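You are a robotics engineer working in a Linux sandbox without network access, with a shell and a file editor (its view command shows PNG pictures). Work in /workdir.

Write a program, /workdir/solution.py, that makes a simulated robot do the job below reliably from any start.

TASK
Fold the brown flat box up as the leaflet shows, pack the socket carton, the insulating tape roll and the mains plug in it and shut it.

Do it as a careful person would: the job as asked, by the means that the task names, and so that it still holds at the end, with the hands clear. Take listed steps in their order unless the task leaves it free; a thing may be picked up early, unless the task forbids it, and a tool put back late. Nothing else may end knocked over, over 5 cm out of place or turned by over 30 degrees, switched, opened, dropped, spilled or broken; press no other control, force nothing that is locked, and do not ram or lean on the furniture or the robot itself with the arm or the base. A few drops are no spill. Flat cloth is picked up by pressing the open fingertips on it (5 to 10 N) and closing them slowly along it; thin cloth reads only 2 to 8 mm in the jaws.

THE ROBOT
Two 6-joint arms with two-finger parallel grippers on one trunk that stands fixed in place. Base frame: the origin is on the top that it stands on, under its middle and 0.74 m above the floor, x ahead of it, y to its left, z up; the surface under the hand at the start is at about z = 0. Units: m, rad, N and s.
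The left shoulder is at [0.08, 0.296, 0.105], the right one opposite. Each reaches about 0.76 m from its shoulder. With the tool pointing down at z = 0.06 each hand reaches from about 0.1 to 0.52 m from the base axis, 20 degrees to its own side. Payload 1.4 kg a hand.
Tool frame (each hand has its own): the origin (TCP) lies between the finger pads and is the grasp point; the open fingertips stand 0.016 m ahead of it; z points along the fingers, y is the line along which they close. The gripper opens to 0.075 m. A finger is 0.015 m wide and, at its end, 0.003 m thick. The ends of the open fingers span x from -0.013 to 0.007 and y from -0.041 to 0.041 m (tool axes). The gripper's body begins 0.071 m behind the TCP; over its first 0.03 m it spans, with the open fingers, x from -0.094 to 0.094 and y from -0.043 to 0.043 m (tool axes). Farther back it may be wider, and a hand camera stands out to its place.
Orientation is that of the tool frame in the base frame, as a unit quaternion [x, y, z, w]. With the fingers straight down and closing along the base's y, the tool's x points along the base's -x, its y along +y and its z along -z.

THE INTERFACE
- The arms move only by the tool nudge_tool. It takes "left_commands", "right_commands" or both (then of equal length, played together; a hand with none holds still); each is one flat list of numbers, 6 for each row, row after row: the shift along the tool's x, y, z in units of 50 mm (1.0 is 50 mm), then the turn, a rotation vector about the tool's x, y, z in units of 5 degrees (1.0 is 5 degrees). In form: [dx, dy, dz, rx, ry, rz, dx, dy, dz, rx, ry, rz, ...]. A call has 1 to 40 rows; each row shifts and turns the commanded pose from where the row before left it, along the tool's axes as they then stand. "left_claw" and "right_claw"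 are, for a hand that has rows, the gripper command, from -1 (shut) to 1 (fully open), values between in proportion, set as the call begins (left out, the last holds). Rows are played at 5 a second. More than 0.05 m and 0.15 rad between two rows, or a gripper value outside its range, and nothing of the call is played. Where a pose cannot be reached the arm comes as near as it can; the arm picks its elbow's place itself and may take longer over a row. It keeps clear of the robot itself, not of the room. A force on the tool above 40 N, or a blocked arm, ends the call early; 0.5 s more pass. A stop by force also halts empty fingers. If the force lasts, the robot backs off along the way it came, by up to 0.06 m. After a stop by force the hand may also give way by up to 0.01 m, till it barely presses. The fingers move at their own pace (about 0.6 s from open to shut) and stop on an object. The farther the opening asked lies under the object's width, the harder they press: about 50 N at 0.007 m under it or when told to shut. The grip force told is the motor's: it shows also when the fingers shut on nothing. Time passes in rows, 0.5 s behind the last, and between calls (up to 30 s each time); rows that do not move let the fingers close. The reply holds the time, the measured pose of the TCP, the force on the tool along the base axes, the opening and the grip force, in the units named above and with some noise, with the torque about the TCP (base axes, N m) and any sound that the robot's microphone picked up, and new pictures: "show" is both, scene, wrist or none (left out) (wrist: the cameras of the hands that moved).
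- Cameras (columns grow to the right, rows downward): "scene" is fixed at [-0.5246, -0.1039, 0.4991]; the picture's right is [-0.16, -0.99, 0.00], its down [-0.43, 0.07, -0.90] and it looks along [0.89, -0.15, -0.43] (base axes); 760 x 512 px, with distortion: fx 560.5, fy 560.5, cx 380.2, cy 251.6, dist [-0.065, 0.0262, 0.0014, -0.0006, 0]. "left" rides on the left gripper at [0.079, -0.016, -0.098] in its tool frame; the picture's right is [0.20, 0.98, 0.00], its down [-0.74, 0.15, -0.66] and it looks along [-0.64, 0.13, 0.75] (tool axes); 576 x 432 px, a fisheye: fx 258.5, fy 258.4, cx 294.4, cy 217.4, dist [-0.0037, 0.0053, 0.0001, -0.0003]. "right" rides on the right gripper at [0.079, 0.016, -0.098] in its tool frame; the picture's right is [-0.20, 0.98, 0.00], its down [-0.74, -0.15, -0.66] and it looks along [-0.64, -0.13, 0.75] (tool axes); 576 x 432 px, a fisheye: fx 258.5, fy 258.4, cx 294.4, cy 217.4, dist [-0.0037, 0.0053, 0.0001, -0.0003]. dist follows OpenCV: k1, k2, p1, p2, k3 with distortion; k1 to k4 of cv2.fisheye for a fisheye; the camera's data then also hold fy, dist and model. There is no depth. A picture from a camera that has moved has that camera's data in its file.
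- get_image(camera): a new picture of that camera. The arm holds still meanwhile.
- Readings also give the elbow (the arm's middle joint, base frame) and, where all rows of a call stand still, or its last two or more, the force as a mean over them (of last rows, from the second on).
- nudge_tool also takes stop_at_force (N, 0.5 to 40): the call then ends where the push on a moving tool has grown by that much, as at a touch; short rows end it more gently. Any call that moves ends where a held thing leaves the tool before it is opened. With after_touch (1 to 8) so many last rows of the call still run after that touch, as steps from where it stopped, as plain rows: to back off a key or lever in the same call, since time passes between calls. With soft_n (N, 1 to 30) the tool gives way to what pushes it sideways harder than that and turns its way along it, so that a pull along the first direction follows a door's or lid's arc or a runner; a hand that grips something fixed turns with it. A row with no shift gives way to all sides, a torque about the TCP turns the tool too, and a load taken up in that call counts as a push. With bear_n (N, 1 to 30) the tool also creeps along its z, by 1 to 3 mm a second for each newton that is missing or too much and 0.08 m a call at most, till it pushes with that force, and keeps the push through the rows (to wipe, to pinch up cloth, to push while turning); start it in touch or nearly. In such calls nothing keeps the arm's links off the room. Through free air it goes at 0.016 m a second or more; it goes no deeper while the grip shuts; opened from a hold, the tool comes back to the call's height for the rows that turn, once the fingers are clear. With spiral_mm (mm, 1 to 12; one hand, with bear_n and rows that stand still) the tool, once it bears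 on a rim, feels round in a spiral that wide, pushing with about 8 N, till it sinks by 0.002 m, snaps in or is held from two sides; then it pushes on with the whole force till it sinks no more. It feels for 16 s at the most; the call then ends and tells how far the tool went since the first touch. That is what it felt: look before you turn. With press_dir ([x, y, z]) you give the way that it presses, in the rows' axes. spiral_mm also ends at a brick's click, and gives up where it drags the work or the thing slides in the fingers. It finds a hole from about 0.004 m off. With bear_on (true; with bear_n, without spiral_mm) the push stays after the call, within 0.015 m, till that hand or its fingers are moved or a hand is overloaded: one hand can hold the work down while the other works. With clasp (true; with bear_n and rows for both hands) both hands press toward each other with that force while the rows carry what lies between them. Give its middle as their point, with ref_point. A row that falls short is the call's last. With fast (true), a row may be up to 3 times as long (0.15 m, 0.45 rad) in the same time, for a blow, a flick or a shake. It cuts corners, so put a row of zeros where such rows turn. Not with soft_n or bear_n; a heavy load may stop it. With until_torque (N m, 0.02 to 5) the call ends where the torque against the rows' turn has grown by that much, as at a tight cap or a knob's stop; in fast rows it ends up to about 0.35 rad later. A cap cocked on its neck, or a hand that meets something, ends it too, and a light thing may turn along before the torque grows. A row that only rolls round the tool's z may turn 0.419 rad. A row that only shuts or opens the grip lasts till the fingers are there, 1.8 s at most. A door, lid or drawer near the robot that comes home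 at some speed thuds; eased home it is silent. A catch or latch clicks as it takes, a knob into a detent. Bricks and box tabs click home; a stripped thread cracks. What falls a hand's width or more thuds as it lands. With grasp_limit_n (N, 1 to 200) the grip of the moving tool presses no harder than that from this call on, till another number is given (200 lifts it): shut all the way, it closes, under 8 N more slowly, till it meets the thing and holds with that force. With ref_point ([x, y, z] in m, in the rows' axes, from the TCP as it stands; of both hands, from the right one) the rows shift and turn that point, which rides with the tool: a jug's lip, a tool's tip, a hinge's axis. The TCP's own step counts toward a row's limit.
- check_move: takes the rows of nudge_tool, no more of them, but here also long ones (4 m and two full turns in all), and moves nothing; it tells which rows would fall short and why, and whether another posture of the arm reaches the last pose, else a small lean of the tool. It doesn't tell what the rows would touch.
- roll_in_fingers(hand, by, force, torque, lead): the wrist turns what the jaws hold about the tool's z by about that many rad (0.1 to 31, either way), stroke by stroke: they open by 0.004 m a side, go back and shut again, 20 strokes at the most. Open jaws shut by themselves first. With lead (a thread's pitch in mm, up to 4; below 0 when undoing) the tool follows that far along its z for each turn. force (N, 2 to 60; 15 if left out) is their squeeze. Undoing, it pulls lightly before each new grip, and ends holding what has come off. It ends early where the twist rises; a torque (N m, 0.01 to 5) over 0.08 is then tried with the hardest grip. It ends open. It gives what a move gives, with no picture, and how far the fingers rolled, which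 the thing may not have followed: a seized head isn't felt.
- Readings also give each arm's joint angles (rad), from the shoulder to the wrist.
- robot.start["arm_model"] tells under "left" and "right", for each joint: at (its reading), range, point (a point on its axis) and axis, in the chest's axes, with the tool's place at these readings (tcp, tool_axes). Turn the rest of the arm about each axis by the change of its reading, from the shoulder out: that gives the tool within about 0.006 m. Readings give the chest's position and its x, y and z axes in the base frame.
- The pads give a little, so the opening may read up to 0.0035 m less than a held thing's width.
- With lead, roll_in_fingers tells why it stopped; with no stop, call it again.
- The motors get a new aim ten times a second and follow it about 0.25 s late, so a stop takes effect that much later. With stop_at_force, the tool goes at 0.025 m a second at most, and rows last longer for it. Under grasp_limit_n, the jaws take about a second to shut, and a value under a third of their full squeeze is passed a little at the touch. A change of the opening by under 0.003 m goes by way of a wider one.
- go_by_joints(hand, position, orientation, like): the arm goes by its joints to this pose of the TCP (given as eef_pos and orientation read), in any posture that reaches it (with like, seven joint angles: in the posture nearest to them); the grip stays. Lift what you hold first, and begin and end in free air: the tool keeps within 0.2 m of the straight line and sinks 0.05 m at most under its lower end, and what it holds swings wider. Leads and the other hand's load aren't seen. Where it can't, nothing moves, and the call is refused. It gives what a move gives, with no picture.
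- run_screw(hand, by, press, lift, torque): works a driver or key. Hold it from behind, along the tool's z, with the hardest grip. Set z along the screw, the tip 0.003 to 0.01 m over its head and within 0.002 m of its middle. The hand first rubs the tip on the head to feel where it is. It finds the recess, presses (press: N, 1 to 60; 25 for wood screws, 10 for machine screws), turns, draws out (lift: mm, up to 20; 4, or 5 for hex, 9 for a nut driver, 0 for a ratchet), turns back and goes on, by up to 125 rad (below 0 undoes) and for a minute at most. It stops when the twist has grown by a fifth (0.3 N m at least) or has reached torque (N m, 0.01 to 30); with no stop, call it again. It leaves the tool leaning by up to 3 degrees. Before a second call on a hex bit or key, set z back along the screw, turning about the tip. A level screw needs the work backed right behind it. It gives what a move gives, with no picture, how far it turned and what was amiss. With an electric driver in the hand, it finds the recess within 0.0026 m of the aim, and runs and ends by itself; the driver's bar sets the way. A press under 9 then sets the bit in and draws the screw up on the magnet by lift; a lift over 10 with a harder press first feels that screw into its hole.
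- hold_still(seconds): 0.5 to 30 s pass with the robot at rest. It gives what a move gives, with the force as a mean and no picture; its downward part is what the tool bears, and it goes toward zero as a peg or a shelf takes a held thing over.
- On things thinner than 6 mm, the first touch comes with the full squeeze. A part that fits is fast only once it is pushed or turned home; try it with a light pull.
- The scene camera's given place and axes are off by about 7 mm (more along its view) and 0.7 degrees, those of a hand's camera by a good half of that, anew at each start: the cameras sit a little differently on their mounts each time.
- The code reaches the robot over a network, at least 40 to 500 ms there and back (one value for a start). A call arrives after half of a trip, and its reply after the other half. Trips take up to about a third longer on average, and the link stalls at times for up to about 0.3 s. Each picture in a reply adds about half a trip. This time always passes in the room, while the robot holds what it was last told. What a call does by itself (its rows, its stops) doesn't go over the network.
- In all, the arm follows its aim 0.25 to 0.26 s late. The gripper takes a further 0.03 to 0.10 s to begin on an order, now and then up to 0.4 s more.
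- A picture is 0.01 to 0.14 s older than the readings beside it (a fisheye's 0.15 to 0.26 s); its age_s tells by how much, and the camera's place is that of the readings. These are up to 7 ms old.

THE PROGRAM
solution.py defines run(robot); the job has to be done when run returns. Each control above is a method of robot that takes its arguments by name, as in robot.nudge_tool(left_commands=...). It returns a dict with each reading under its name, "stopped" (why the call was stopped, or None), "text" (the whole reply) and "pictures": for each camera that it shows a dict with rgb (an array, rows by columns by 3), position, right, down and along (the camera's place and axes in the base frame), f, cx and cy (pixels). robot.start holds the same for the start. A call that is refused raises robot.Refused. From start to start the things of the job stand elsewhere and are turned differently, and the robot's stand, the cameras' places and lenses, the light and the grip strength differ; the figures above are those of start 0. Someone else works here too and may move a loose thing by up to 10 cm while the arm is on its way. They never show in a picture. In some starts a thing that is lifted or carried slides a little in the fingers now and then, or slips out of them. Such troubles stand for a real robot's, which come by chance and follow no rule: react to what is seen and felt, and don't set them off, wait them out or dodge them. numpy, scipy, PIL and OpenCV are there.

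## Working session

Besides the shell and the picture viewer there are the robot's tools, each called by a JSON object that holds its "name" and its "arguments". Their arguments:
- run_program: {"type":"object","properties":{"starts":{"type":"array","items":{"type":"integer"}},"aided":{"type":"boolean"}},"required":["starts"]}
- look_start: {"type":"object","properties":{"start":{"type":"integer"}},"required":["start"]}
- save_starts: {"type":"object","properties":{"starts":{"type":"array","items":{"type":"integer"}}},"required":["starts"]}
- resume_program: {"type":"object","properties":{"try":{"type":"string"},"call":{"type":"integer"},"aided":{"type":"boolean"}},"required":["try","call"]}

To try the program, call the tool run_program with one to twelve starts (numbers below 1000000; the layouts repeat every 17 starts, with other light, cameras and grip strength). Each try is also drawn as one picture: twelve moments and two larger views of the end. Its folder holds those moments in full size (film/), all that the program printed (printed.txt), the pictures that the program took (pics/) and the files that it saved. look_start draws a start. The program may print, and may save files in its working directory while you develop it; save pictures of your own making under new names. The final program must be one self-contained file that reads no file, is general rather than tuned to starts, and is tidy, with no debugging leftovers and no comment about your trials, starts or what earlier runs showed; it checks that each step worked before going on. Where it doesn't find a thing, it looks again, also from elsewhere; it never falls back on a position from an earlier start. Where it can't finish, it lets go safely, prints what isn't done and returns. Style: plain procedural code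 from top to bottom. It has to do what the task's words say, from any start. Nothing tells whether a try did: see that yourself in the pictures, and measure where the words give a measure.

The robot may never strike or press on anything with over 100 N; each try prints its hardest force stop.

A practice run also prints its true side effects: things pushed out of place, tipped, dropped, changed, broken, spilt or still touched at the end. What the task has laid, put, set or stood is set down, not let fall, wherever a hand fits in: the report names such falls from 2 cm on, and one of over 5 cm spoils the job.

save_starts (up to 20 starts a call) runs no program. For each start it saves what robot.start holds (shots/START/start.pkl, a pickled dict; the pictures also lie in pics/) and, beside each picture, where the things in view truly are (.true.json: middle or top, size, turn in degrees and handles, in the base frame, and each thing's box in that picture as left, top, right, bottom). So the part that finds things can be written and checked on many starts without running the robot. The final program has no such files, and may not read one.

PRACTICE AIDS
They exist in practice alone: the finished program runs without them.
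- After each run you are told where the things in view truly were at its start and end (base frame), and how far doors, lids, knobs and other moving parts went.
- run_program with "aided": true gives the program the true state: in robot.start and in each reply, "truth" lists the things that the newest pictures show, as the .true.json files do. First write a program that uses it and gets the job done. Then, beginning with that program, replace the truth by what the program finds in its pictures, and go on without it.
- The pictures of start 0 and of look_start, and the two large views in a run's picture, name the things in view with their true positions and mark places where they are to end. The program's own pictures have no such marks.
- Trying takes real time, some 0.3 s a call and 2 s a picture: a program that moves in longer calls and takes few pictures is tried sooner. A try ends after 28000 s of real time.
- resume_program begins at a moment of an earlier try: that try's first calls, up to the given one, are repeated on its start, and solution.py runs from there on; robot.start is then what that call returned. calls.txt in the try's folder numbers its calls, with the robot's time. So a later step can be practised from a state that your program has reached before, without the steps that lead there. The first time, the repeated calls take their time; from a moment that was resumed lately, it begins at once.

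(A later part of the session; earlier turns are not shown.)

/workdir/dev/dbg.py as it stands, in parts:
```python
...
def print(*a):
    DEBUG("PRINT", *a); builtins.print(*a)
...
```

```bash
cd /workdir && cat src/75_lid.py src/80_pack.py; cat sec sm nm; ls; ls runs 2>/dev/null | tail -20
```

```text
# ---------------------------------------------------------------- the back wall, the wings and the flap
# The right hand holds the box by its front wall while the left hand works on the lid.

WALL_GRIP = aim([-20, -58, 14], leaning(X, 30), -X)
LID_PLACE = (305, -170, -3)
WING_BENDS = [(45, 50), (45, 100), (45, 158), (38, 110), (35, 85)]
FLAP_BENDS = [(28, 45), (14, 90), (6, 121), (10, 100), (14, 72)]
# A tab of the lid: the box's place, the pinch on the flat blank, the angles of back wall and tab, the least result.
TABS = {
    "right wing": ((300, -140, 28), aim([113, 183, 1.5], [-sin(25), -cos(25), 0], -X), WING_BENDS, 74),
    "left wing": (LID_PLACE, aim([-113, 183, 1.5], [sin(18), -cos(18), 0], X), WING_BENDS, 74),
    "flap": (LID_PLACE, aim([30, 238, 1.5], [sin(48), -cos(48), 0], -X), FLAP_BENDS, 55),
}


def leave_box():
    move({"right": [true_pose("right")]})
    set_jaws("right", 26)
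    rise("right", height=75)


def take_box(place):
    """Pinch the front wall, unless the right hand holds it already, and slide the box to a place."""
    for attempt in range(4):
        if holds_wall():
            slide_box("right", WALL_GRIP, place)
            ANG("slid", "right")
            return move({"right": [pressing("right", at_height(goal_pose("right"), WALL_GRIP[2, 3]), -6 * Z)]})
        if attempt:
            leave_box()
            look()
        travel({"right": [box_frame() @ shift(60 * Z) @ WALL_GRIP], "left": [look_pose("left", 110)]}, {"right": 34})
        move({"right": [box_frame() @ WALL_GRIP]})
        set_jaws("right", 0)
        ANG("grip", "right")
    raise GiveUp("the box could not be taken by its front wall")


def at_back(angle, out, above, push=0):
    """The left fingertips under the lid, so far out from the back wall's crease."""
    panel = panel_poses({"back wall": angle})["back wall"]
    return at_box("left", apply(panel, [-10, 61.5 + out, above]), leaning(-Y, 55), -X, force=push * panel[:3, 2])


def raise_lid(attempt):
    """Tip the box a little so that a finger gets under the lid, and swing lid and back wall upright."""
    take_box(LID_PLACE)
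    level = goal_pose("right")
    travel({"left": [at_back(0, 228, 90)]}, {"left": 0})
    move({"right": [box_frame() @ turn(X, 8 + 3 * attempt, (0, -63, 0)) @ WALL_GRIP]}, 60)
    move({"left": [at_back(0, 222, 5), at_back(0, 182, 5)]})
    ANG("under", *HANDS)
    move({"right": [level], "left": [at_back(8, 180, 0)]}, 40)
    move({"left": [at_back(angle, 178, -2, 1) for angle in (20, 40, 60, 80, 97)]})
    ANG("top", "left")
    move({"left": [at_back(angle, 178, -4) for angle in (80, 60, 35)] + [at_back(30, 228, 0), at_back(42, 228, 0)]})
    state["box"]["back wall"] = 35
    look({"back wall": 40, "lid": 6}, ["left"], 110)
    return state["box"]["back wall"] > 24


def at_tab(name, wall, angle, back=0):
    panel = panel_poses({"back wall": wall, "lid": state["box"]["lid"], name: angle})[name]
    return box_frame() @ panel @ TABS[name][1] @ shift(-back * Z)


def fold_tab(name, attempt):
    """Pinch a wing or the flap, roll it round its crease and hold it there a while."""
    place, _, bends, least = TABS[name]
    take_box(place)
    now = state["box"]["back wall"], state["box"][name]
    travel({"left": [shift(55 * Z) @ at_tab(name, *now, 60), at_tab(name, *now, 50)]}, {"left": 36})
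    move({"left": [at_tab(name, *now)]})
    if set_jaws("left", 0) > 0.9:
        ANG("pinch", "left")
        move({"left": [at_tab(name, *bend) for bend in bends[:3] if bend[1] > now[1]]}, 60)
        ANG("top", "left")
        wait(30)
        move({"left": [at_tab(name, *bend) for bend in bends[3:]]}, 60)
        now = state["box"]["back wall"], state["box"][name] = bends[-1]
    set_jaws("left", 24)
    move({"left": [at_tab(name, *now, 55)]})
    ANG("off", "left")
    look({"back wall": 15, name: 90, "lid": 5}, ["left"], 110)
    return state["box"][name] > least


# ---------------------------------------------------------------- packing

PACK_PLACE = (290, -5, 90)
BERTHS = {CARTON: (-56, 90), TAPE: (-2, 0), PLUG: (54, 90)}


def berth_pose(name):
    """A thing's place on the box's floor; the row is mirrored if the things come from the other sides."""
    x, yaw = BERTHS[name]
    return box_frame() @ on_table(x * state["row"], 0, yaw)


def is_packed(name, slack=180):
    """Whether a thing lies inside the box and, along the row, this near to its place."""
    point = np.r_[state["items"][name][:2], 0]
    return outside_box(point) < -14 and abs((point - berth_pose(name)[:3, 3]) @ box_frame()[:3, 0]) < slack


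def pack(attempt):
    """Turn the box so that both hands reach into it over its sides, and lay the things on its floor."""
    state.setdefault("row", 1 if state["items"][CARTON][1] < state["items"][PLUG][1] else -1)
    for count in range(10):
        inside = list(filter(is_packed, BERTHS))
        missing = [name for name in BERTHS if not is_packed(name, 180 if attempt or count > 6 else 16)]
        if not missing:
            return True
        if box_is_at(PACK_PLACE):
            name, berth = missing[0], berth_pose(missing[0])
            spots = sorted(free_spots(name, PARKING, 45), key=lambda spot: abs(spot[1]))
            carry(name, [(*berth[:2, 3], 3, heading(berth[:3, 0]))] + spots, 54)
        else:
            take_box(PACK_PLACE)
            leave_box()
        look()
        views = [take_view(hand) for hand in HANDS]
        for name in BERTHS:
            if (name in inside or is_packed(name)) and not see_item(name, views):
                find_item(name)
    return False


# ---------------------------------------------------------------- shutting

SHUT_PLACE = (305, -110, 22)


def at_lid(wall, lid, out, above, lean=55, opening=0, push=0):
    """A left fingertip at the lid's outside, so far out from its crease."""
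    panel = panel_poses({"back wall": wall, "lid": lid})["lid"]
    point = apply(panel, [25, 106.5 + out, above])
    return at_box("left", point, leaning(-Y, lean), -X, opening, -Y, push * panel[:3, 2])


def at_corner(lid, push=0, brace=0):
    """The open left hand astride the lid's crease: one finger on the lid, the other behind the back wall."""
    lean = np.interp(lid, [50, 56, 68, 90], [53, 47, 36.5, 17])
    return at_box("left", [25, 66, 26], leaning(-Y, lean), -X, OPEN, Y, push * leaning(-Y, 90 - lid) - brace * Y)


def at_wall_top(z, down=0, brace=0, y=-54):
    return at_box("right", [-35, y, z], leaning(Y, 28), Y, force=(0, brace, -down))


def at_flap(lid, flap, before, push=0):
    """The right fingertips before the flap's outside."""
    panel = panel_poses({"back wall": 90, "lid": lid, "flap": flap})["flap"]
    return at_box("right", apply(panel, [15, 248, -before]), leaning(Y, 55) + 0.45 * X, -X, force=push * panel[:3, 2])


def swing_lid():
    """With the box held down by its front wall, bring the lid over till its wings enter the box."""
    rest_wall, rest_lid = state["box"]["back wall"], state["box"]["lid"]
    stages = [(30, 0, 98, 55, 0, 1, 1), (60, 3, 85, 55, 0, 1, 3), (70, 3, 75, 55, OPEN, 1, 3), (88, 10, 62, 55, OPEN, 4, 6),
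              (90, 25, 60, 52, OPEN, 5, 5), (90, 40, 60, 50, OPEN, 5, 3), (90, 54, 59, 48, OPEN, 5, 1)]
    way_in = [at_lid(0, 0, 160, 150), at_lid(0, 0, 160, 50), at_lid(0, 0, 140, 8), at_lid(0, 0, 100, 8)]
    if rest_lid > 22:
        stages = [(wall, min(rest_lid, 54), 60, 52, OPEN, push, 3) for wall, push in ((rest_wall, 0), (80, 2), (90, 3))]
        way_in = [shift(z * Z) @ at_lid(*stages[0][:3], -25, 52, OPEN) for z in (70, 0)]
    travel({"right": [at_wall_top(78)], "left": way_in[:1]}, {"right": 0, "left": stages[0][4]})
    move({"right": [at_wall_top(52), at_wall_top(50, 5), at_wall_top(50, 20)]}, 60)
    move({"left": way_in[1:]})
    ANG("under", *HANDS)
    for wall, lid, out, lean, opening, push, brace in stages:
        move({"left": [at_lid(wall, lid, out, -1, lean, opening, push)], "right": [at_wall_top(50, 20, brace)]},
             60, {"left": opening})
        ANG(str((wall, lid)), *HANDS)
    move({"right": [at_wall_top(52), at_wall_top(62, y=-114)]}, 60)
    travel({"right": [at_box("right", [-10, -105, 55], -Z, -X)]})


def is_tucked():
    lid, flap = state["box"]["lid"], state["box"]["flap"]
    return lid > 75 and lid + flap > 148


def tuck_flap(attempt):
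    """Bend the flap in and lower the lid a little; tell whether the flap then hangs behind the front wall."""
    move({"left": [at_corner(53, 5 - min(attempt, 1) * 3)], "right": [at_flap(60, 100, 50)]}, 60)
    state["box"].update({"back wall": 90, "lid": 53})
    see_box({"lid": 25, "flap": 40})
    if is_tucked():
        return True
    start = state["box"]["lid"]
    move({"right": [at_flap(start, state["box"]["flap"], before) for before in (15, 2)]}, 60)
    ANG("touch", *HANDS)
    for lid, flap, down, push in ((start + 2, 90, 3, 3), (60, 102, 3, 6), (66, 105, 5, 6), (73, 104, 6, 6)):
        move({"left": [at_corner(lid, down, 0.7 * push)], "right": [at_flap(lid, flap, 2, push)]}, 40)
        ANG(str((round(lid), flap)), *HANDS)
    move({"left": [at_corner(75, 6, 4), at_corner(75, 6), at_corner(73, 5)],
          "right": [at_flap(73, 102, 2, 5), at_flap(72, 98, 2), at_flap(68, 100, 45)]}, 60)
    ANG("off", "left")
    state["box"].update(lid=75, flap=85)
    see_box({"lid": 15, "flap": 30})
    return is_tucked()


def shut(attempt):
    """Swing the lid over, tuck its flap in, and hold it down a while so that its creases set."""
    travel({"left": [at_height(rest_pose("left"), 140)]})
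    take_box(SHUT_PLACE)
    leave_box()
    swing_lid()
    if any(map(tuck_flap, range(4))):
        move({"left": [at_corner(92, 12)]}, 40)
        ANG("down", "left")
        wait(25)
        move({"left": [at_corner(90)]}, 40)
        state["box"].update(lid=88, flap=90)
    move({"left": [shift(box_frame()[:3, :3] @ [0, 40, 80]) @ true_pose("left")]}, 40)
    rise("right", height=110)
    rest("right")
    wait(10)
    look({"back wall": 50, "lid": 50, "flap": 50})
    return state["box"]["back wall"] + state["box"]["lid"] > 172


#!/bin/bash
# sec RUNDIR 'step regex' : log lines of that step
awk -v p="$2" '/^MARK [a-z_]*\(/{on=($0~p)} on' /workdir/runs/$1/log.txt | cut -c1-${3:-170}
#!/bin/bash
# sm NNN : one-line summary per start
for d in /workdir/runs/$1*; do
echo "$(basename $d): $(grep -E '^MARK [a-z_]*\(' $d/log.txt | grep -vE '[( ]0,?\) ' | sed -E 's/^MARK //; s/ t [0-9.]+//' | tr '\n' ' ') | $(grep -E '^PRINT|Error' $d/log.txt | cut -c7-90 | tr '\n' ' ') $(grep '^MARK' $d/log.txt | tail -1 | cut -c6-)"
done
#!/bin/bash
# near misses
for d in /workdir/runs/$1*; do echo "$(basename $d) drags $(grep -c ^drag $d/log.txt) carries $(grep -c ^carry $d/log.txt) unseen $(grep -c unseen $d/log.txt) tucks $(grep -c ' touch ' $d/log.txt) milk $(grep -c ' milk' $d/log.txt) press $(grep -c ' press ' $d/log.txt) puts $(./sec $(basename $d) pack | grep ' put ' | sed -E 's/.*put ([^]]*]).*/\1/' | tr '\n' ' ')"; grep -E '^   [!?]' $d/log.txt | grep -vE 'click|would fall|right hand\): the held' | cut -c1-150 | head -4; done
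__pycache__
dev
fin
lg
mk
nm
pics
runs
sec
shots
sm
solution.py
src
start0
v
086_start21
086_start23
087_start21
088_start21
089_start21
090_start0
090_start12
090_start15
090_start21
090_start23
091_start34
091_start35
091_start36
091_start37
091_start39
091_start41
091_start42
091_start43
091_start44
091_start45
```

```bash
cd /workdir && ./sec 091_start42 prepare 260 | head -80; ./sec 091_start34 prepare 260 | head -70
```

```text
MARK prepare(0,) 0 t 0.0
blank [ 180. -210.   84.] 0.78 [ 198. -221.   85.]
blank [ 180. -210.   84.] 0.78 [ 198. -221.   85.]
survey 14 views lllllrrrrrrslr
calib [2.  1.5 1.9 1.7 1.4 1.4 1.7 1.4 2.7 2.6 1.  0.5 2.3 2.1] [[ 199.7 -222.2   85.2]]
calib [2.  1.5 1.9 1.7 1.4 1.4 1.7 1.4 2.7 2.6 1.  0.5 2.3 2.1] [[ 199.7 -222.2   85.2]]
gauge [ 1.7 -1.2  0.2]
  item 38 socket carton [ 147.5 -536.    23. ] 1.54 err [  2.8  -4.6 178.8]
  item 39 tape roll [127.5 141.5  48. ] 0.58 err [-3.   3.9  1.8]
  item 40 mains plug [205.  -9. 238.] 0.92 err [1.  8.2 0.8]
  item 44 tape roll [127. 140.  20.] 0.63 err [ -3.5   2.4 -26.2]
carry tape roll left [127. 140.   4.] [ 0.  0. -1.] 57 off [-0.1 -0.2  2.4]
   ~ 47 insulating tape roll [0.129, 0.139, 0.009] -> [0.18, 0.171, 0.042] 
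  held 55.7 sag 1.6347159673966445
   ~ 48 insulating tape roll [0.18, 0.171, 0.042] -> [0.243, 0.334, 0.044] 
   ~ 49 insulating tape roll [0.243, 0.334, 0.044] -> [0.242, 0.334, 0.009] 
49 put l[561 8 5.6] F[-2 1 6] o55.7 |   
  item 53 tape roll [237.  336.5   1. ] 0.46 err [ -3.9   3.6 -77.2]
  item 58 mains plug [205.  -10.5 238. ] 0.86 err [1.  6.7 0.8]
carry mains plug left [205.  -10.5   4. ] [ 0.  0. -1.] 36 off [0.8 0.1 2.3]
   ~ 61 mains plug [0.202, -0.015, 0.01] -> [0.336, 0.16, 0.043] 1
  held 35.0 sag 2.241736581519554
   ~ 62 mains plug [0.336, 0.16, 0.043] -> [0.331, 0.33, 0.046] 
   ~ 63 mains plug [0.331, 0.33, 0.046] -> [0.331, 0.33, 0.01] 
63 put l[567 -77 4.7] F[-0 -1 2] o35.0 |   
  item 67 mains plug [324.5 335.  -41. ] 0.97 err [-6.4  5.8  0.8]
   ~ 71 brown flat box [0.198, -0.221, 0.002] -> [0.212, -0.19, 0.002] 
   ! 71 [('right hand out of reach, approached as far as the arm can', "row 14 (row 14: the arm would meet the robot's body; short by 0.005 m and 0.0 rad)")]
drag [ 48.6 214.6   4.7] 6
   ! 72 [('stopped', 'stopped in row 10 (left hand): the force on the tool passed its limit at 40 N (the readings are from after the stop); the commanded pose is now the measured one'), ('stopped in row 10 (left hand)', 'the force on the tool passed its limit 
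blank [ 210. -200.   84.] 0.78 [ 212.6 -201.1   84.2]
   ~ 82 brown flat box [0.211, -0.2, 0.002] -> [0.219, -0.178, 0.002] 
   ! 82 [('right hand out of reach, approached as far as the arm can', "row 13 (row 13: the arm would meet the robot's body; short by 0.01 m and 0.017 rad)")]
drag [ 43.1 215.7   6.5] 11.0
   ! 83 [('stopped', 'stopped in row 11 (left hand): the force on the tool passed its limit at 40 N (the readings are from after the stop); the commanded pose is now the measured one'), ('stopped in row 11 (left hand)', 'the force on the tool passed its limit 
blank [ 220. -190.   84.] 0.8 [ 218.6 -188.1   83.2]
   ~ 93 brown flat box [0.217, -0.187, 0.002] -> [0.253, -0.002, 0.002] 
drag [ 34.3 217.3   6.9] 16.0
blank [250.   0.  84.] 0.82 [254.   -3.   85.2]
drag [ 0.   0.  18.3] 16.18697688809572
blank [255. -10.  93.] 0.85 [256.  -10.   93.2]
blank [255. -10.  93.] 0.85 [256.  -10.   93.2]
blank [255. -10.  93.] 0.85 [256.  -10.   93.2]
survey 19 views lllllrrrrrrslrllllllllrrrrrrrrslr
calib [2.6 1.5 2.3 1.6 1.9 1.6 2.6 2.4 3.4 2.2 3.1 0.6 2.4 2.5 2.  2.2 1.7 1.8 2.  1.7 1.5 3.  2.9 1.9 1.2 1.8 3.2 2.4 2.5 3.2 0.5 2.2 1.4] [[ 199.2 -222.3   85.2]
 [ 255.3   -8.6   93.2]]
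calib [2.6 1.5 2.3 1.6 1.9 1.6 2.6 2.4 3.4 2.2 3.1 0.6 2.4 2.5 2.  2.2 1.7 1.8 2.  1.7 1.5 3.  2.9 1.9 1.2 1.8 3.2 2.4 2.5 3.2 0.5 2.2 1.4] [[ 199.2 -222.3   85.2]
 [ 255.3   -8.6   93.2]]
gauge [0.3 0.4 0.2]
MARK prepare(0,) 0 t 0.0
blank [ 305. -320. -138.] 0.92 [ 294. -321. -137.]
blank [ 305. -320. -138.] 0.92 [ 294. -321. -137.]
survey 17 views llllllrrrrrrrrslr
calib [2.2 1.4 2.3 1.7 1.4 1.4 2.5 2.5 1.7 1.9 1.8 2.7 1.2 1.6 1.8 2.5 2.1] [[ 285.2 -323.9 -137.6]]
calib [2.2 1.4 2.3 1.7 1.4 1.4 2.5 2.5 1.7 1.9 1.8 2.7 1.2 1.6 1.8 2.5 2.1] [[ 285.2 -323.9 -137.6]]
gauge [-8.8 -2.9 -0.6]
  item 44 socket carton [  47.5 -105.5  111. ] 0.78 err [-0.8 -2.9  0.6]
  item 45 tape roll [ 514.5 -594.5   -2. ] 0.74 err [ -0.1  -1.4 -91.4]
  item 46 mains plug [ 587. -354.  344.] 1.00 err [  10.1   -2.3 -168.4]
  item 50 socket carton [  49.  -102.5  -69. ] 0.73 err [   0.7    0.1 -179.4]
carry socket carton left [  49.  -102.5    4. ] [ 0.  0. -1.] 56 off [-1.1  0.1  3.8]
   ~ 53 socket carton [0.054, -0.101, 0.013] -> [0.296, 0.186, 0.046] 3
  held 55.300000000000004 sag 0.6111107201737838
   ~ 54 socket carton [0.296, 0.186, 0.046] -> [0.243, 0.34, 0.046] 4
   ~ 55 socket carton [0.243, 0.34, 0.046] -> [0.24, 0.339, 0.014] 3
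55 put l[-411 -520 10.4] F[-1 1 10] o55.3 |   
  item 59 socket carton [237.5 337.5 -40. ] 0.71 err [ -0.    0.9 179.6]
   ~ 63 brown flat box [0.294, -0.321, 0.002] -> [0.288, -0.209, 0.002] 
   ! 63 [('right hand out of reach, approached as far as the arm can', "row 27 (row 27: the arm would meet the robot's body; short by 0.01 m and 0.0 rad)")]
drag [-14.6 134.5 -55. ] 6
blank [ 280. -210.  177.] 0.93 [ 278.3 -210.8  178.4]
   ~ 72 brown flat box [0.286, -0.208, 0.002] -> [0.273, -0.095, 0.002] 
drag [-19.  132.8 -55. ] 11.0
blank [270. -95. 138.] 0.86 [266.4 -97.7 136.4]
   ~ 79 brown flat box [0.273, -0.095, 0.002] -> [0.245, -0.002, 0.002] 
drag [-22.9 108.9 -55. ] 16.0
blank [240.  -5.  99.] 0.79 [239.3  -3.5  98.4]
   ~ 86 brown flat box [0.245, -0.001, 0.002] -> [0.259, 0.015, 0.002] 
drag [ 23.6  11.8 -21.2] 20.823355330376536
blank [255.  15.  87.] 0.84 [253.4  12.4  86.4]
blank [255.  15.  87.] 0.85 [253.4  12.4  86.4]
blank [255.  15.  87.] 0.84 [253.4  12.4  86.4]
survey 19 views llllllrrrrrrrrslrlllllllrrrrrrrrrslr
calib [2.5 1.8 2.6 2.1 1.6 1.7 3.4 3.  2.4 2.3 2.1 4.3 1.9 2.  1.8 2.1 1.7 2.1 1.9 2.2 1.8 1.9 1.1 2.3 2.3 2.2 1.7 2.  1.7 2.4 2.3 3.2 1.8 1.2 1.3 1.6] [[ 285.4 -323.5 -137.6]
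 [ 255.8   12.9   86.1]]
calib [2.5 1.8 2.6 2.1 1.6 1.7 3.4 3.  2.4 2.3 2.1 4.3 1.9 2.  1.8 2.1 1.7 2.1 1.9 2.2 1.8 1.9 1.1 2.3 2.3 2.2 1.7 2.  1.7 2.4 2.3 3.2 1.8 1.2 1.3 1.6] [[ 285.4 -323.5 -137.6]
 [ 255.8   12.9   86.1]]
gauge [-3.2 -2.1 -0.9]
```

```bash
cd /workdir && cat dev/e3.py; cat mk fin; cat dev/lib.py; cat src/55_fit.py | sed -n 60,109p; cat src/50_model.py
```

```text
#!/bin/bash
# usage: ./mk exp_file [mark.pkl ...]
cd /workdir
e=$1; shift
cat src/[1-8]*.py dev/dbg.py > solution.py
if [ -n "$1" ]; then
  echo "BLOB = {}" >> solution.py
  for p in "$@"; do
    n=$(basename $p .pkl); n=${n#m}
    t=$(grep "^MARK .* $n t " $(dirname $p)/log.txt | tail -1 | awk '{print $NF}')
    echo "BLOB[$t] = '$(gzip -c $p | base64 -w0)'" >> solution.py
  done
fi
cat $e >> solution.py
python3 -m py_compile solution.py
#!/usr/bin/env python3
# build the clean solution.py
import glob,re
s=''.join(open(f).read().strip('\n')+'\n\n\n' for f in sorted(glob.glob('/workdir/src/[1-8]*.py')))
s=''.join(l for l in s.splitlines(True) if not re.match(r'\s*(DEBUG|CHECK|ANG|FIT|ITEM|MARK|SNAP)\(',l))
s=s.replace(' as refusal:',':')
s=re.sub(r'\n{4,}','\n\n\n',s).rstrip('\n')+'\n'
assert not re.search(r'\b(DEBUG|CHECK|ANG|FIT|ITEM|MARK|SNAP|TRUE_PLACE|TRUTH)\b',s)
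compile(s,'solution.py','exec');open('/workdir/solution.py','w').write(s);print(len(s.splitlines()),'lines')
import glob,pickle,sys,json,time,os
from PIL import Image
for f in sorted(glob.glob('/workdir/src/[1-8]*.py')): exec(compile(open(f).read(),f,'exec'))
np.set_printoptions(precision=2,suppress=True,linewidth=200)
def DEBUG(*a): print(*a)
state.update({"errors":unpack_errors(np.zeros(42)),"command":{h:np.eye(4) for h in HANDS}})
def rundir(run): return glob.glob('/workdir/runs/%s*'%run)[0] if not os.path.isdir('/workdir/runs/%s'%run) else '/workdir/runs/%s'%run
def views_of(run,calls=None):
    run=rundir(run);out=[]
    with open(run+'/views.pkl','rb') as f:
        while True:
            try: out.append(pickle.load(f))
            except EOFError: break
    files=sorted(glob.glob(run+'/pics/*.png'),key=lambda p:int(os.path.basename(p).split('_')[0]))
    for v in out[::-1]:
        v['file']=files.pop() if v['call'] else '%s/pics/000_%s.png'%(run,v['name'])
        assert v['name'] in os.path.basename(v['file'])
    out=[v for v in out if calls is None or v['call'] in calls]
    for v in out:
        v['raw']=np.array(Image.open(v['file']).convert('RGB'))
        v['rgb']=cv2.GaussianBlur(v['raw'].astype(np.float32),(0,0),0.7); v.update(card_maps(v['rgb']))
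    return out
def load_state(run,name):
    st,tr,n=pickle.load(open(rundir(run)+'/'+name+'.pkl','rb'));state.update(st);return tr
def tplace(tr):
    b=tr['brown flat box'];return np.array([1000*b['centre'][0],1000*b['centre'][1],b['yaw']])
def save(im,n='a'): Image.fromarray(np.asarray(im).astype(np.uint8)).save(f'/workdir/v/{n}.png')
def sheet(ims,cols=3,w=None,n='a'):
    w=w or 1500//cols;h=max(int(i.shape[0]*w/i.shape[1]) for i in ims)
    out=np.zeros((h*-(-len(ims)//cols),w*cols,3),np.uint8)
    for k,i in enumerate(ims):
        i=cv2.resize(np.ascontiguousarray(i).astype(np.uint8),(w,int(i.shape[0]*w/i.shape[1])),interpolation=cv2.INTER_AREA if w<i.shape[1] else cv2.INTER_CUBIC)
        out[k//cols*h:k//cols*h+i.shape[0],k%cols*w:k%cols*w+w]=i
    save(out,n)

TN={n:"brown flat box "+{"left wing":"left lid wing","right wing":"right lid wing","flap":"lid flap"}.get(n,n) for n in PANELS if n!="floor"}
AB={"left side": "Ls", "right side": "Rs", "left front ear": "Lf", "right front ear": "Rf", "left back ear": "Lb", "right back ear": "Rb","front wall": "fw", "wall top": "wt", "inner wall": "iw", "back wall": "bw", "lid": "lid", "left wing": "Lw", "right wing": "Rw", "flap": "fl","x":"x","y":"y","yaw":"yaw"}
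def tbox(tr,G=np.eye(4)):
    F=G@on_table(*tplace(tr))
    return dict(zip(PLACE,(*F[:2,3],heading(F[:3,0]))),**{n:tr[t]['now'] if t in tr else 0 for n,t in TN.items()})
def draw(v,box,col=(255,255,0),im=None):
    im=v['raw'].copy() if im is None else im
    poses=on_table(box['x'],box['y'],box['yaw'])@np.array(list(panel_poses(box).values())[1:])
    for P,r in zip(poses,RINGS): cv2.polylines(im,[np.round(8*project(v,apply(P,r[1]))).astype(np.int32)],True,col,1,cv2.LINE_AA,3)
    return im
    """The box with one value changed; also with the next panel keeping its direction, if that is being fitted too."""
    changed = {**box, name: box[name] + change}
    followers = [child for child in spans if child in PANELS and PANELS[child][0] == name and
                 PANELS[child][2] @ PANELS[name][2]]
    boxes = [changed] + [{**changed, child: box[child] - change} for child in followers]
    return [box for box in boxes if all(-5 < box[key] < 125 for key in spans if key in PANELS)]


def fit_box(views, box, spans):
    """Fit the box's place and the named folds to the pictures; spans tells how far each may be off."""
    best = box_score(views, box)
    for share, count in ((1, 8), (0.5, 6), (0.15, 3), (0.05, 2)):
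        for name, span in spans.items():
            reach = max(span * share, 0.6 if name in PLACE else 2)
            steps = count if name in PLACE else max(count // 2, int(reach / 3.5))
            for trial in [v for change in np.linspace(-reach, reach, 2 * steps) for v in variants(box, name, change, spans)]:
                score = box_score(views, trial)
                if score > best + 0.3 * abs(trial[name] - box[name]):
                    best, box = score, trial
    return dict(box)


def see_box(folds=None, cameras=CAMERAS):
    """Bring the box's place and the named folds up to date from new pictures; search widely if it has moved."""
    views = [take_view(camera) for camera in cameras]
    before = state["box"]
    box = fit_box(views, before, {**(folds or {}), "x": 10, "y": 10, "yaw": 4})
    if any(abs(box[key] - before[key]) > limit for key, limit in zip(PLACE, (9, 9, 3.5))):
        shapes = [apply(pose, ring) for pose, ring in zip(list(panel_poses(before).values())[1:], RINGS[:, 1])]
        place, _ = find_footprint(views, shapes, before["yaw"] + np.arange(-60, 61, 4))
        guesses = [{**before, **dict(zip(PLACE, guess))} for guess in (place, [box[key] for key in PLACE])]
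        guesses = [fit_box(views, guess, {"x": 30, "y": 30, "yaw": 12}) for guess in guesses]
        box = max(guesses, key=lambda guess: box_score(views, guess))
        box = fit_box(views, box, {**(folds or {}), "x": 10, "y": 10, "yaw": 4})
    state["box"] = box
    FIT(folds or ())


def look_pose(hand, y=0):
    """High over the box, with the hand camera looking down on the point that lies so far toward the lid."""
    outward = (apply(box_frame(), y * Y) - SHOULDER[hand]) * (1, 1, 0)
    point = SHOULDER[hand] + unit(outward) * np.clip(norm(outward) - 130, 240, 400)
    return at_height(aim(point, leaning(outward, 25), -outward), 150)


def look(folds=None, hands=HANDS, y=0):
    withdraw({hand: look_pose(hand, y) for hand in hands})
    see_box(folds)


# ---------------------------------------------------------------- the box as hinged panels
# Box frame: origin under the middle of the floor, x toward the right side, y toward the lid.
# A panel: its parent, a point on its hinge, the hinge's axis and its outline on the flat blank.

def strip(near, far, near_half, far_half):
    return [(-near_half, near), (near_half, near), (far_half, far), (-far_half, far)]


PANELS = {
    "floor": (None, (0, 0), X, strip(-61.5, 61.5, 91.5, 91.5)),
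    "front wall": ("floor", (0, -61.5), -X, strip(-61.5, -106.5, 91.5, 91.5)),
    "wall top": ("front wall", (0, -106.5), -X, strip(-106.5, -113.5, 89.5, 89.5)),
    "inner wall": ("wall top", (0, -113.5), -X, strip(-113.5, -156, 89.5, 87)),
    "back wall": ("floor", (0, 61.5), X, strip(61.5, 106.5, 91.5, 91.5)),
    "lid": ("back wall", (0, 106.5), X, strip(106.5, 220, 87.5, 87.5)),
    "flap": ("lid", (0, 220), X, strip(220, 258, 83, 71)),
}
PLACE = ("x", "y", "yaw")
END = {1: "right ", -1: "left "}
for end, prefix in END.items():
    for part, parent, hinge, axis, corners in (
            ("side", "floor", (91.5, 0), -end * Y, [(91.5, -58.5), (137, -58.5), (137, 58.5), (91.5, 58.5)]),
            ("front ear", prefix + "side", (0, -58.3), -X,
             [(94.5, -58.3), (94.5, -115.7), (125, -115.7), (135.5, -96), (135.5, -58.3)]),
            ("back ear", prefix + "side", (0, 58.3), X,
             [(94.5, 58.3), (135.3, 58.3), (135.1, 93), (125, 112.2), (94.5, 112.2)]),
            ("wing", "lid", (86, 0), -end * Y,
             [(86, 112.2), (100.5, 120), (113, 133), (124.4, 155), (124.4, 200.5), (86, 215.6)])):
        PANELS[prefix + part] = (parent, (end * hinge[0], hinge[1]), axis, [(end * x, y) for x, y in corners])


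def panel_poses(angles):
    """For each panel, what takes its points from the flat blank to the box folded by these angles."""
    poses = {None: np.eye(4)}
    for name, (parent, hinge, axis, _) in PANELS.items():
        poses[name] = poses[parent] @ turn(axis, angles.get(name, 0), (*hinge, 1.5))
    return poses


def box_place():
    return np.array([state["box"][key] for key in PLACE])


def box_frame():
    return on_table(*box_place())


def at_box(hand, point, along, camera_side, opening=0, finger=-Z, force=(0, 0, 0)):
    """A pose given in the box frame. With open jaws, the point is the tip of the finger on the named side."""
    pose = aim(point, along, camera_side)
    pose = box_frame() @ pose @ shift(-np.sign(pose[:3, 1] @ finger) * opening / 2 * Y)
    CHECK(hand, pose, opening)
    return pressing(hand, pose, box_frame()[:3, :3] @ force)


def fingertip(hand, finger):
    """Where the tip of the finger on the named side has got to, in the box frame."""
    tips = apply(inv(box_frame()) @ true_pose(hand), np.outer((0.5, -0.5), read_opening(hand) * Y))
    return tips[np.argmax(tips @ finger)]
```

```bash
cd /workdir && ls runs/091_start42 | head -30; sed -n 68,74p runs/091_start42/calls.txt | cut -c1-300; cat dev/dbg.py | head -120
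```

```text
calls.txt
film
film.png
log.txt
m0.pkl
m147.pkl
m169.pkl
m191.pkl
m223.pkl
m234.pkl
m245.pkl
m282.pkl
m314.pkl
m329.pkl
m344.pkl
m359.pkl
m374.pkl
m446.pkl
m493.pkl
pics
printed.txt
solution.py
views.pkl
68 121.8 s nudge_tool
69 123.5 s nudge_tool
70 126.9 s nudge_tool
71 130.5 s nudge_tool
72 133.3 s nudge_tool
73 137.5 s nudge_tool
74 138.5 s go_by_joints
import pickle, builtins, time, traceback
np.set_printoptions(precision=1, suppress=True, linewidth=200)
SHORT = {"left side": "Ls", "right side": "Rs", "left front ear": "Lf", "right front ear": "Rf", "left back ear": "Lb", "right back ear": "Rb",
         "front wall": "fw", "wall top": "wt", "inner wall": "iw", "back wall": "bw", "lid": "lid", "left wing": "Lw", "right wing": "Rw", "flap": "fl"}
TNAME = {n: "brown flat box " + {"left wing": "left lid wing", "right wing": "right lid wing", "flap": "lid flap"}.get(n, n) for n in SHORT}
TNAME.update({CARTON: CARTON, TAPE: "insulating tape roll", PLUG: PLUG})
TRUTH = {}
CALLS = [0]
def DEBUG(*a):
    with open("log.txt", "a") as f:
        builtins.print(*a, file=f)

class Spy:
    def __init__(self, robot):
        self.r = robot; self.start = robot.start; self.Refused = robot.Refused
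        self.note(robot.start)
    def note(self, r):
        for t in r.get("truth", []):
            old = TRUTH.get(t["name"])
            if old and not t["name"].startswith("brown flat box ") and "centre" in t and norm(np.subtract(t["centre"], old["centre"])) > 0.02:
                DEBUG("   ~", CALLS[0], t["name"], old["centre"], "->", t["centre"], t.get("tilt") or "")
            TRUTH[t["name"]] = dict(t, call=CALLS[0])
    def __getattr__(self, name):
        def call(**kw):
            CALLS[0] += 1
            r = getattr(self.r, name)(**kw)
            self.note(r)
            odd = [(k, v) for k, v in r.items() if not k.startswith(("left_", "right_", "chest", "time", "text", "pictures", "truth", "left joints", "right joints", "stops so")) and v]
            if odd: DEBUG("   !", CALLS[0], str(odd)[:260])
            return r
        return call

def light(v): return {k: x for k, x in v.items() if not (isinstance(x, np.ndarray) and x.size > 100)}
_make_view = make_view
def make_view(name, picture):
    v = _make_view(name, picture)
    with open("views.pkl", "ab") as f:
        pickle.dump(dict(light(v), call=CALLS[0], truth=dict(TRUTH), box=dict(state.get("box", {})), gauge=state.get("gauge", np.eye(4))), f)
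    return v

def TRUE_PLACE(name="brown flat box"):
    if name not in TRUTH: return np.zeros(3)
    b = TRUTH[name]
    F = state.get("gauge", np.eye(4)) @ on_table(1000 * b["centre"][0], 1000 * b["centre"][1], b.get("yaw", 0))
    return np.r_[F[:2, 3], heading(F[:3, 0])]
_survey = survey
def survey():
    views = _survey()
    if TRUTH:
        state["gauge"] = np.eye(4); DEBUG("gauge", change_of_place(TRUE_PLACE(), box_place()))
        state["gauge"] = box_frame() @ inv(on_table(*TRUE_PLACE()))
    return views
def ITEM(name, score):
    DEBUG("  item", CALLS[0], name, state["items"][name], "%.2f" % score, *(["err", change_of_place(TRUE_PLACE(TNAME[name]), state["items"][name])] if TRUTH else []))
def NOW(n):
    return TRUTH[TNAME[n]]["now"] if TNAME[n] in TRUTH else 0
def ANG(tag="", *hands):
    s = ""
    for h in hands:
        B = box_frame()
        s += " %s[%.0f %.0f %.1f] F[%.0f %.0f %.0f] o%.1f" % (h[0], *(inv(B) @ true_pose(h))[:3, 3], *(B[:3, :3].T @ state["reply"][h + "_ft_force"]), read_opening(h))
    last = state.setdefault("last", {})
    new = [n for n in SHORT if abs(NOW(n) - last.get(n, 0)) > 1.5]
    off = change_of_place(box_place(), TRUE_PLACE()) if TRUTH else np.zeros(3)
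    tilt = TRUTH.get("brown flat box", {}).get("tilt")
    DEBUG(CALLS[0], tag + s, "|", " ".join("%s=%.0f%s" % (SHORT[n], NOW(n), "" if TRUTH[TNAME[n]]["call"] == CALLS[0] else "?") for n in new), "off %s" % off.round() if np.abs(off).max() > 2.5 else "", "tilt %s" % tilt if tilt else "")
    for n in new: last[n] = NOW(n)
def FINE():
    a = [NOW(n) for n in FRONT]
    tab = apply(panel_poses(dict(zip(FRONT, a)))["inner wall"], [0, -159.3, 1.5])
    return " g%.0f <%.1f %.1f %.1f tab %.1f %.1f>" % (state["reply"]["right_grasp_force"], *a, *tab[1:])
def FIT(names):
    DEBUG(CALLS[0], "fit", box_place(), *(["err", change_of_place(TRUE_PLACE(), box_place())] if TRUTH else []), " ".join("%s=%.0f" % (SHORT[n], state["box"][n]) + ("(%.0f)" % NOW(n) if TRUTH else "") for n in names if n in SHORT))
def MARK(name):
    st = {k: v for k, v in state.items() if k not in ("robot", "reply")}
    st["sightings"] = [(light(s[0]), *s[1:]) for s in st["sightings"]]
    with open("m%d.pkl" % CALLS[0], "wb") as f:
        pickle.dump((st, TRUTH, CALLS[0]), f)
    DEBUG("MARK", name, CALLS[0], "t", state["reply"].get("time"))
def RESUME(robot):
    import base64, gzip
    st, tr, n = pickle.loads(gzip.decompress(base64.b64decode(BLOB[min(BLOB, key=lambda t: abs(t - robot.start.get("time", 0)))])))
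    TRUTH.update(tr); CALLS[0] = n
    state.update(st); state["robot"] = Spy(robot); state["reply"] = robot.start; state["last"] = {}
    if "left_eef_pos" not in robot.start: wait(0.5)
def SNAP(*names):
    return [take_view(n) for n in names or CAMERAS]

from scipy.spatial import ConvexHull
def pieces(hand, o):
    out = []
    for s in (1, -1):
        L = [(0, -6, 2.9), (-25, -25, 6), (-52, -50, 16), (-75, -60, 24)]
        for a, b in zip(L, L[1:]):
            out.append([(x, s * (o / 2 + y), z) for z, x0, t in (a, b) for x in (x0, 7) for y in (0, t)])
    out.append([(x, y, z) for x in (-95, 7) for y in (-43, 43) for z in (-72, -105)])
    out.append([(-44 + 30 * cos(a), 30 * sin(a), z) for a in range(0, 360, 45) for z in (-105, -215)])
    out.append([(84 + x, -16 * SIGN[hand] + y, -120 + z) for x in (-14, 14) for y in (-14, 14) for z in (-14, 14)])
    return [np.array(p, float) for p in out]
def cloud(ps):
    return np.concatenate([(p[:, None] * t + p[None] * (1 - t)).reshape(-1, 3) for p in ps for t in (0.25, 0.5)])
def CHECK(hand, pose, opening=0):
    if not reachable(hand, pose): DEBUG("   ?", hand, (inv(box_frame()) @ pose)[:3, 3].round(), "unreachable", " ".join("%.2f" % q for q in inverse(hand, pose)[0]))


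def print(*a):
    DEBUG("PRINT", *a); builtins.print(*a)
_begin, _run, _do_step = begin, run, do_step
def begin(robot):
    RESUME(robot) if "BLOB" in globals() else _begin(Spy(robot))
def do_step(step, arguments):
    index = [s[1:] for s in STEPS].index((step, *arguments))
    if index < state.get("step", 0) or index > globals().get("LAST", 99): return True
    state["step"] = index
    def logged(*a):
        MARK(step.__name__ + str(a))
        if a[-1] >= globals().get("TRIES", 9): raise EOFError
        return step(*a)
    return _do_step(logged, arguments)
def run(robot):
```

```bash
cd /workdir && grep -h -E '^   ! ' runs/0[5-9]*/log.txt | grep 'out of' | sed -E 's/^   ! [0-9]+ //' | cut -c1-330 | sed -E 's/[0-9]+(\.[0-9]+)?/N/g' | sort | uniq -c | sort -rn | head -20; grep -E '^   ! 72' runs/091_start42/log.txt
```

```text
     74 [('left hand out of reach, approached as far as the arm can', "row N (row N: the arm would meet the robot's body; short by N m and N rad)")]
     72 [('right hand out of reach, approached as far as the arm can', 'row N (row N: the arm would meet the other arm; short by N m and N rad)')]
     24 [('left hand out of reach, approached as far as the arm can', 'row N (row N: the arm would meet the other arm; short by N m and N rad)')]
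     13 [('right hand out of reach, approached as far as the arm can', 'row N (row N: joint N at its end (N is at the shoulder); short by N m and N rad)')]
     11 [('right hand out of reach, approached as far as the arm can', "row N (row N: the arm would meet the robot's body; short by N m and N rad)")]
      2 [('left hand out of reach, approached as far as the arm can', 'row N (row N: joint N at its end (N is at the shoulder); short by N m and N rad)')]
      1 [('right hand out of reach, approached as far as the arm can', "row N (row N: the arm can't take that pose from this posture; short by N m and N rad)")]
      1 [('left hand out of reach, approached as far as the arm can', 'row N (row N: joint N at its end (N is at the shoulder); short by N m and N rad)'), ('stops so far', N)]
   ! 72 [('stopped', 'stopped in row 10 (left hand): the force on the tool passed its limit at 40 N (the readings are from after the stop); the commanded pose is now the measured one'), ('stopped in row 10 (left hand)', 'the force on the tool passed its limit at 40 N 
```

```bash
cd /workdir && cat dev/peek.py; cat > solution.py <<'E'
import numpy as np
def run(robot):
    def show(t, r):
        print(t, r['time'], r['left_eef_pos'], r['right_eef_pos'], r['stopped'])
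    show('start', robot.start)
    # left hand rises 5 mm a row; right hand goes toward its own base
    from scipy.spatial.transform import Rotation as R
    Rl = R.from_quat(robot.start['left_orientation']).as_matrix(); Rr = R.from_quat(robot.start['right_orientation']).as_matrix()
    l = list(Rl.T @ [0, 0, 0.1]) + [0, 0, 0]
    d = np.array([0.06, -0.3, 0]) - np.array(robot.start['right_eef_pos']); d[2] = 0; d /= np.linalg.norm(d)
    r = list(Rr.T @ (d * 0.14)) + [0, 0, 0]
    a = robot.nudge_tool(left_commands=[float(x) for x in l * 24], right_commands=[float(x) for x in r * 24])
    show('after', a); print(a['text'])
    show('wait', robot.hold_still(seconds=1))
    a = robot.nudge_tool(left_commands=[0.0] * 12, right_commands=[0.0] * 12)
    show('zero', a)
    show('wait', robot.hold_still(seconds=1))
E
```

```text
def run(robot):
    for c in ("scene", "left", "right"):
        r = robot.get_image(camera=c)
    r = robot.hold_still(seconds=0.5)
    with open("log.txt", "w") as f:
        for k, v in r.items():
            if k.endswith(("pos", "force", "opening")): print(k, v, file=f)
```

{"name": "resume_program", "arguments": {"try": "091_start42", "call": 70}}

```text
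start 42: the program ran to its end; ended at 134 s after 4 calls; force stops 0; side effects: none; picture: runs/092_start42/film.png
truly, at the start (base frame, m): brown flat box middle [0.198, -0.221, 0.002], turned 85.0 degrees; socket carton middle [0.142, -0.53, 0.013], turned -156.0 degrees; brown flat box inside top [0.196, -0.221, 0.003], turned 85.0 degrees; insulating tape roll middle [0.13, 0.139, 0.009], turned 46.0 degrees; mains plug middle [0.203, -0.016, 0.01], turned -123.0 degrees; brown flat box inner wall middle [0.333, -0.233, 0.002], turned to 0.0 degrees (shut 90.0, open 0.0); brown flat box wall top middle [0.308, -0.231, 0.002], turned to -0.0 degrees (shut 90.0, open 0.0); brown flat box left front ear middle [0.274, -0.342, 0.002], turned to -0.0 degrees (shut 90.0, open 0.0); brown flat box front wall middle [0.282, -0.229, 0.002], turned to -0.0 degrees (shut 90.0, open 0.0); brown flat box right front ear middle [0.294, -0.115, 0.002], turned to -0.0 degrees (shut 90.0, open 0.0); brown flat box left side middle [0.188, -0.335, 0.002], turned to 0.0 degrees (shut 90.0, open 0.0); brown flat box right side middle [0.208, -0.108, 0.002], turned to 0.0 degrees (shut 90.0, open 0.0); brown flat box left back ear middle [0.105, -0.327, 0.002], turned to 0.0 degrees (shut 90.0, open 0.0); brown flat box back wall middle [0.114, -0.214, 0.002], turned to -0.0 degrees (shut 90.0, open 0.0); brown flat box right back ear middle [0.125, -0.1, 0.002], turned to 0.0 degrees (shut 90.0, open 0.0); brown flat box lid middle [0.035, -0.207, 0.002], turned to -0.0 degrees (shut 90.0, open 0.0)
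truly, at the end (base frame, m): brown flat box middle [0.198, -0.221, 0.002], turned 85.0 degrees; socket carton middle [0.142, -0.53, 0.013], turned -156.0 degrees; brown flat box inside top [0.196, -0.221, 0.003], turned 85.0 degrees; insulating tape roll middle [0.241, 0.334, 0.009], turned 78.0 degrees; mains plug middle [0.331, 0.33, 0.01], turned -42.0 degrees; brown flat box left back ear middle [0.105, -0.327, 0.002], turned to 0.0 degrees (shut 90.0, open 0.0); brown flat box left side middle [0.188, -0.335, 0.002], turned to 0.0 degrees (shut 90.0, open 0.0); brown flat box right side middle [0.208, -0.108, 0.002], turned to 0.0 degrees (shut 90.0, open 0.0); brown flat box back wall middle [0.114, -0.214, 0.002], turned to -0.0 degrees (shut 90.0, open 0.0); brown flat box right back ear middle [0.125, -0.1, 0.002], turned to 0.0 degrees (shut 90.0, open 0.0); brown flat box right front ear middle [0.294, -0.115, 0.002], turned to -0.0 degrees (shut 90.0, open 0.0); brown flat box left lid wing middle [0.023, -0.31, 0.002], turned to 0.0 degrees (shut 90.0, open 0.0); brown flat box left front ear middle [0.274, -0.342, 0.002], turned to -0.0 degrees (shut 90.0, open 0.0); brown flat box front wall middle [0.282, -0.229, 0.002], turned to -0.0 degrees (shut 90.0, open 0.0); brown flat box lid middle [0.035, -0.207, 0.002], turned to -0.0 degrees (shut 90.0, open 0.0); brown flat box wall top middle [0.308, -0.231, 0.002], turned to -0.0 degrees (shut 90.0, open 0.0)
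truly, parts that move: brown flat box inner wall turns from 90 (shut) to 0 (open) degrees: 0 at the start, 0 to 0 on the way, 0 at the end; brown flat box wall top turns from 90 (shut) to 0 (open) degrees: -0 at the start, -0 to -0 on the way, -0 at the end; brown flat box left front ear turns from 90 (shut) to 0 (open) degrees: -0 at the start, -0 to -0 on the way, -0 at the end; brown flat box front wall turns from 90 (shut) to 0 (open) degrees: -0 at the start, -0 to -0 on the way, -0 at the end; brown flat box right front ear turns from 90 (shut) to 0 (open) degrees: -0 at the start, -0 to -0 on the way, -0 at the end; brown flat box left side turns from 90 (shut) to 0 (open) degrees: 0 at the start, 0 to 0 on the way, 0 at the end; brown flat box right side turns from 90 (shut) to 0 (open) degrees: 0 at the start, 0 to 0 on the way, 0 at the end; brown flat box left back ear turns from 90 (shut) to 0 (open) degrees: 0 at the start, 0 to 0 on the way, 0 at the end
start 126.9 [0.2023, -0.1346, 0.0685] [0.196, -0.3057, 0.0655] None
after 129.5 [0.2022, -0.1367, 0.1039] [0.1466, -0.3039, 0.0649] None
time: 129.5
left_eef_pos: [0.2022, -0.1367, 0.1039]
left_orientation: [0.02, 0.974, -0.226, -0.01]
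left_ft_force: [-0.8, 0.0, -1.4]
left_wrist_torque: [-0.03, -0.08, -0.02]
left_opening: 0.0
left_grasp_force: 34.4
left_joint angles: [1.089, 0.442, 0.0, 1.461, 0.843, 1.34, 1.094]
left_elbow: [0.1201, 0.1827, 0.3426]
right_eef_pos: [0.1466, -0.3039, 0.0649]
right_orientation: [-0.314, 0.921, 0.217, 0.081]
right_ft_force: [1.5, 0.2, 0.4]
right_wrist_torque: [0.0, -0.03, -0.03]
right_opening: 0.0
right_grasp_force: 34.2
right_joint angles: [-0.433, -0.487, 0.0, 2.456, 1.367, 1.143, -1.133]
right_elbow: [-0.0344, -0.2564, 0.3379]
right hand out of reach, approached as far as the arm can: row 8 (row 8: the arm would meet the robot's body; short by 0.004 m and 0.0 rad)
left joints allow a turn about the tool's z of: [3.316, -0.873]
right joints allow a turn about the tool's z of: [0.175, 0.0]
chest position: [0.0002, -0.0001, 0.1051]
chest axes: [[1.0, 0.0, 0.0], [0.0, 1.0, 0.0], [0.0, 0.0, 1.0]]
wait 131.2 [0.2021, -0.1367, 0.104] [0.1466, -0.3038, 0.0648] None
zero 132.4 [0.2021, -0.1367, 0.1041] [0.1466, -0.3038, 0.0648] None
wait 134.2 [0.2021, -0.1368, 0.1042] [0.1466, -0.3038, 0.0648] None
```

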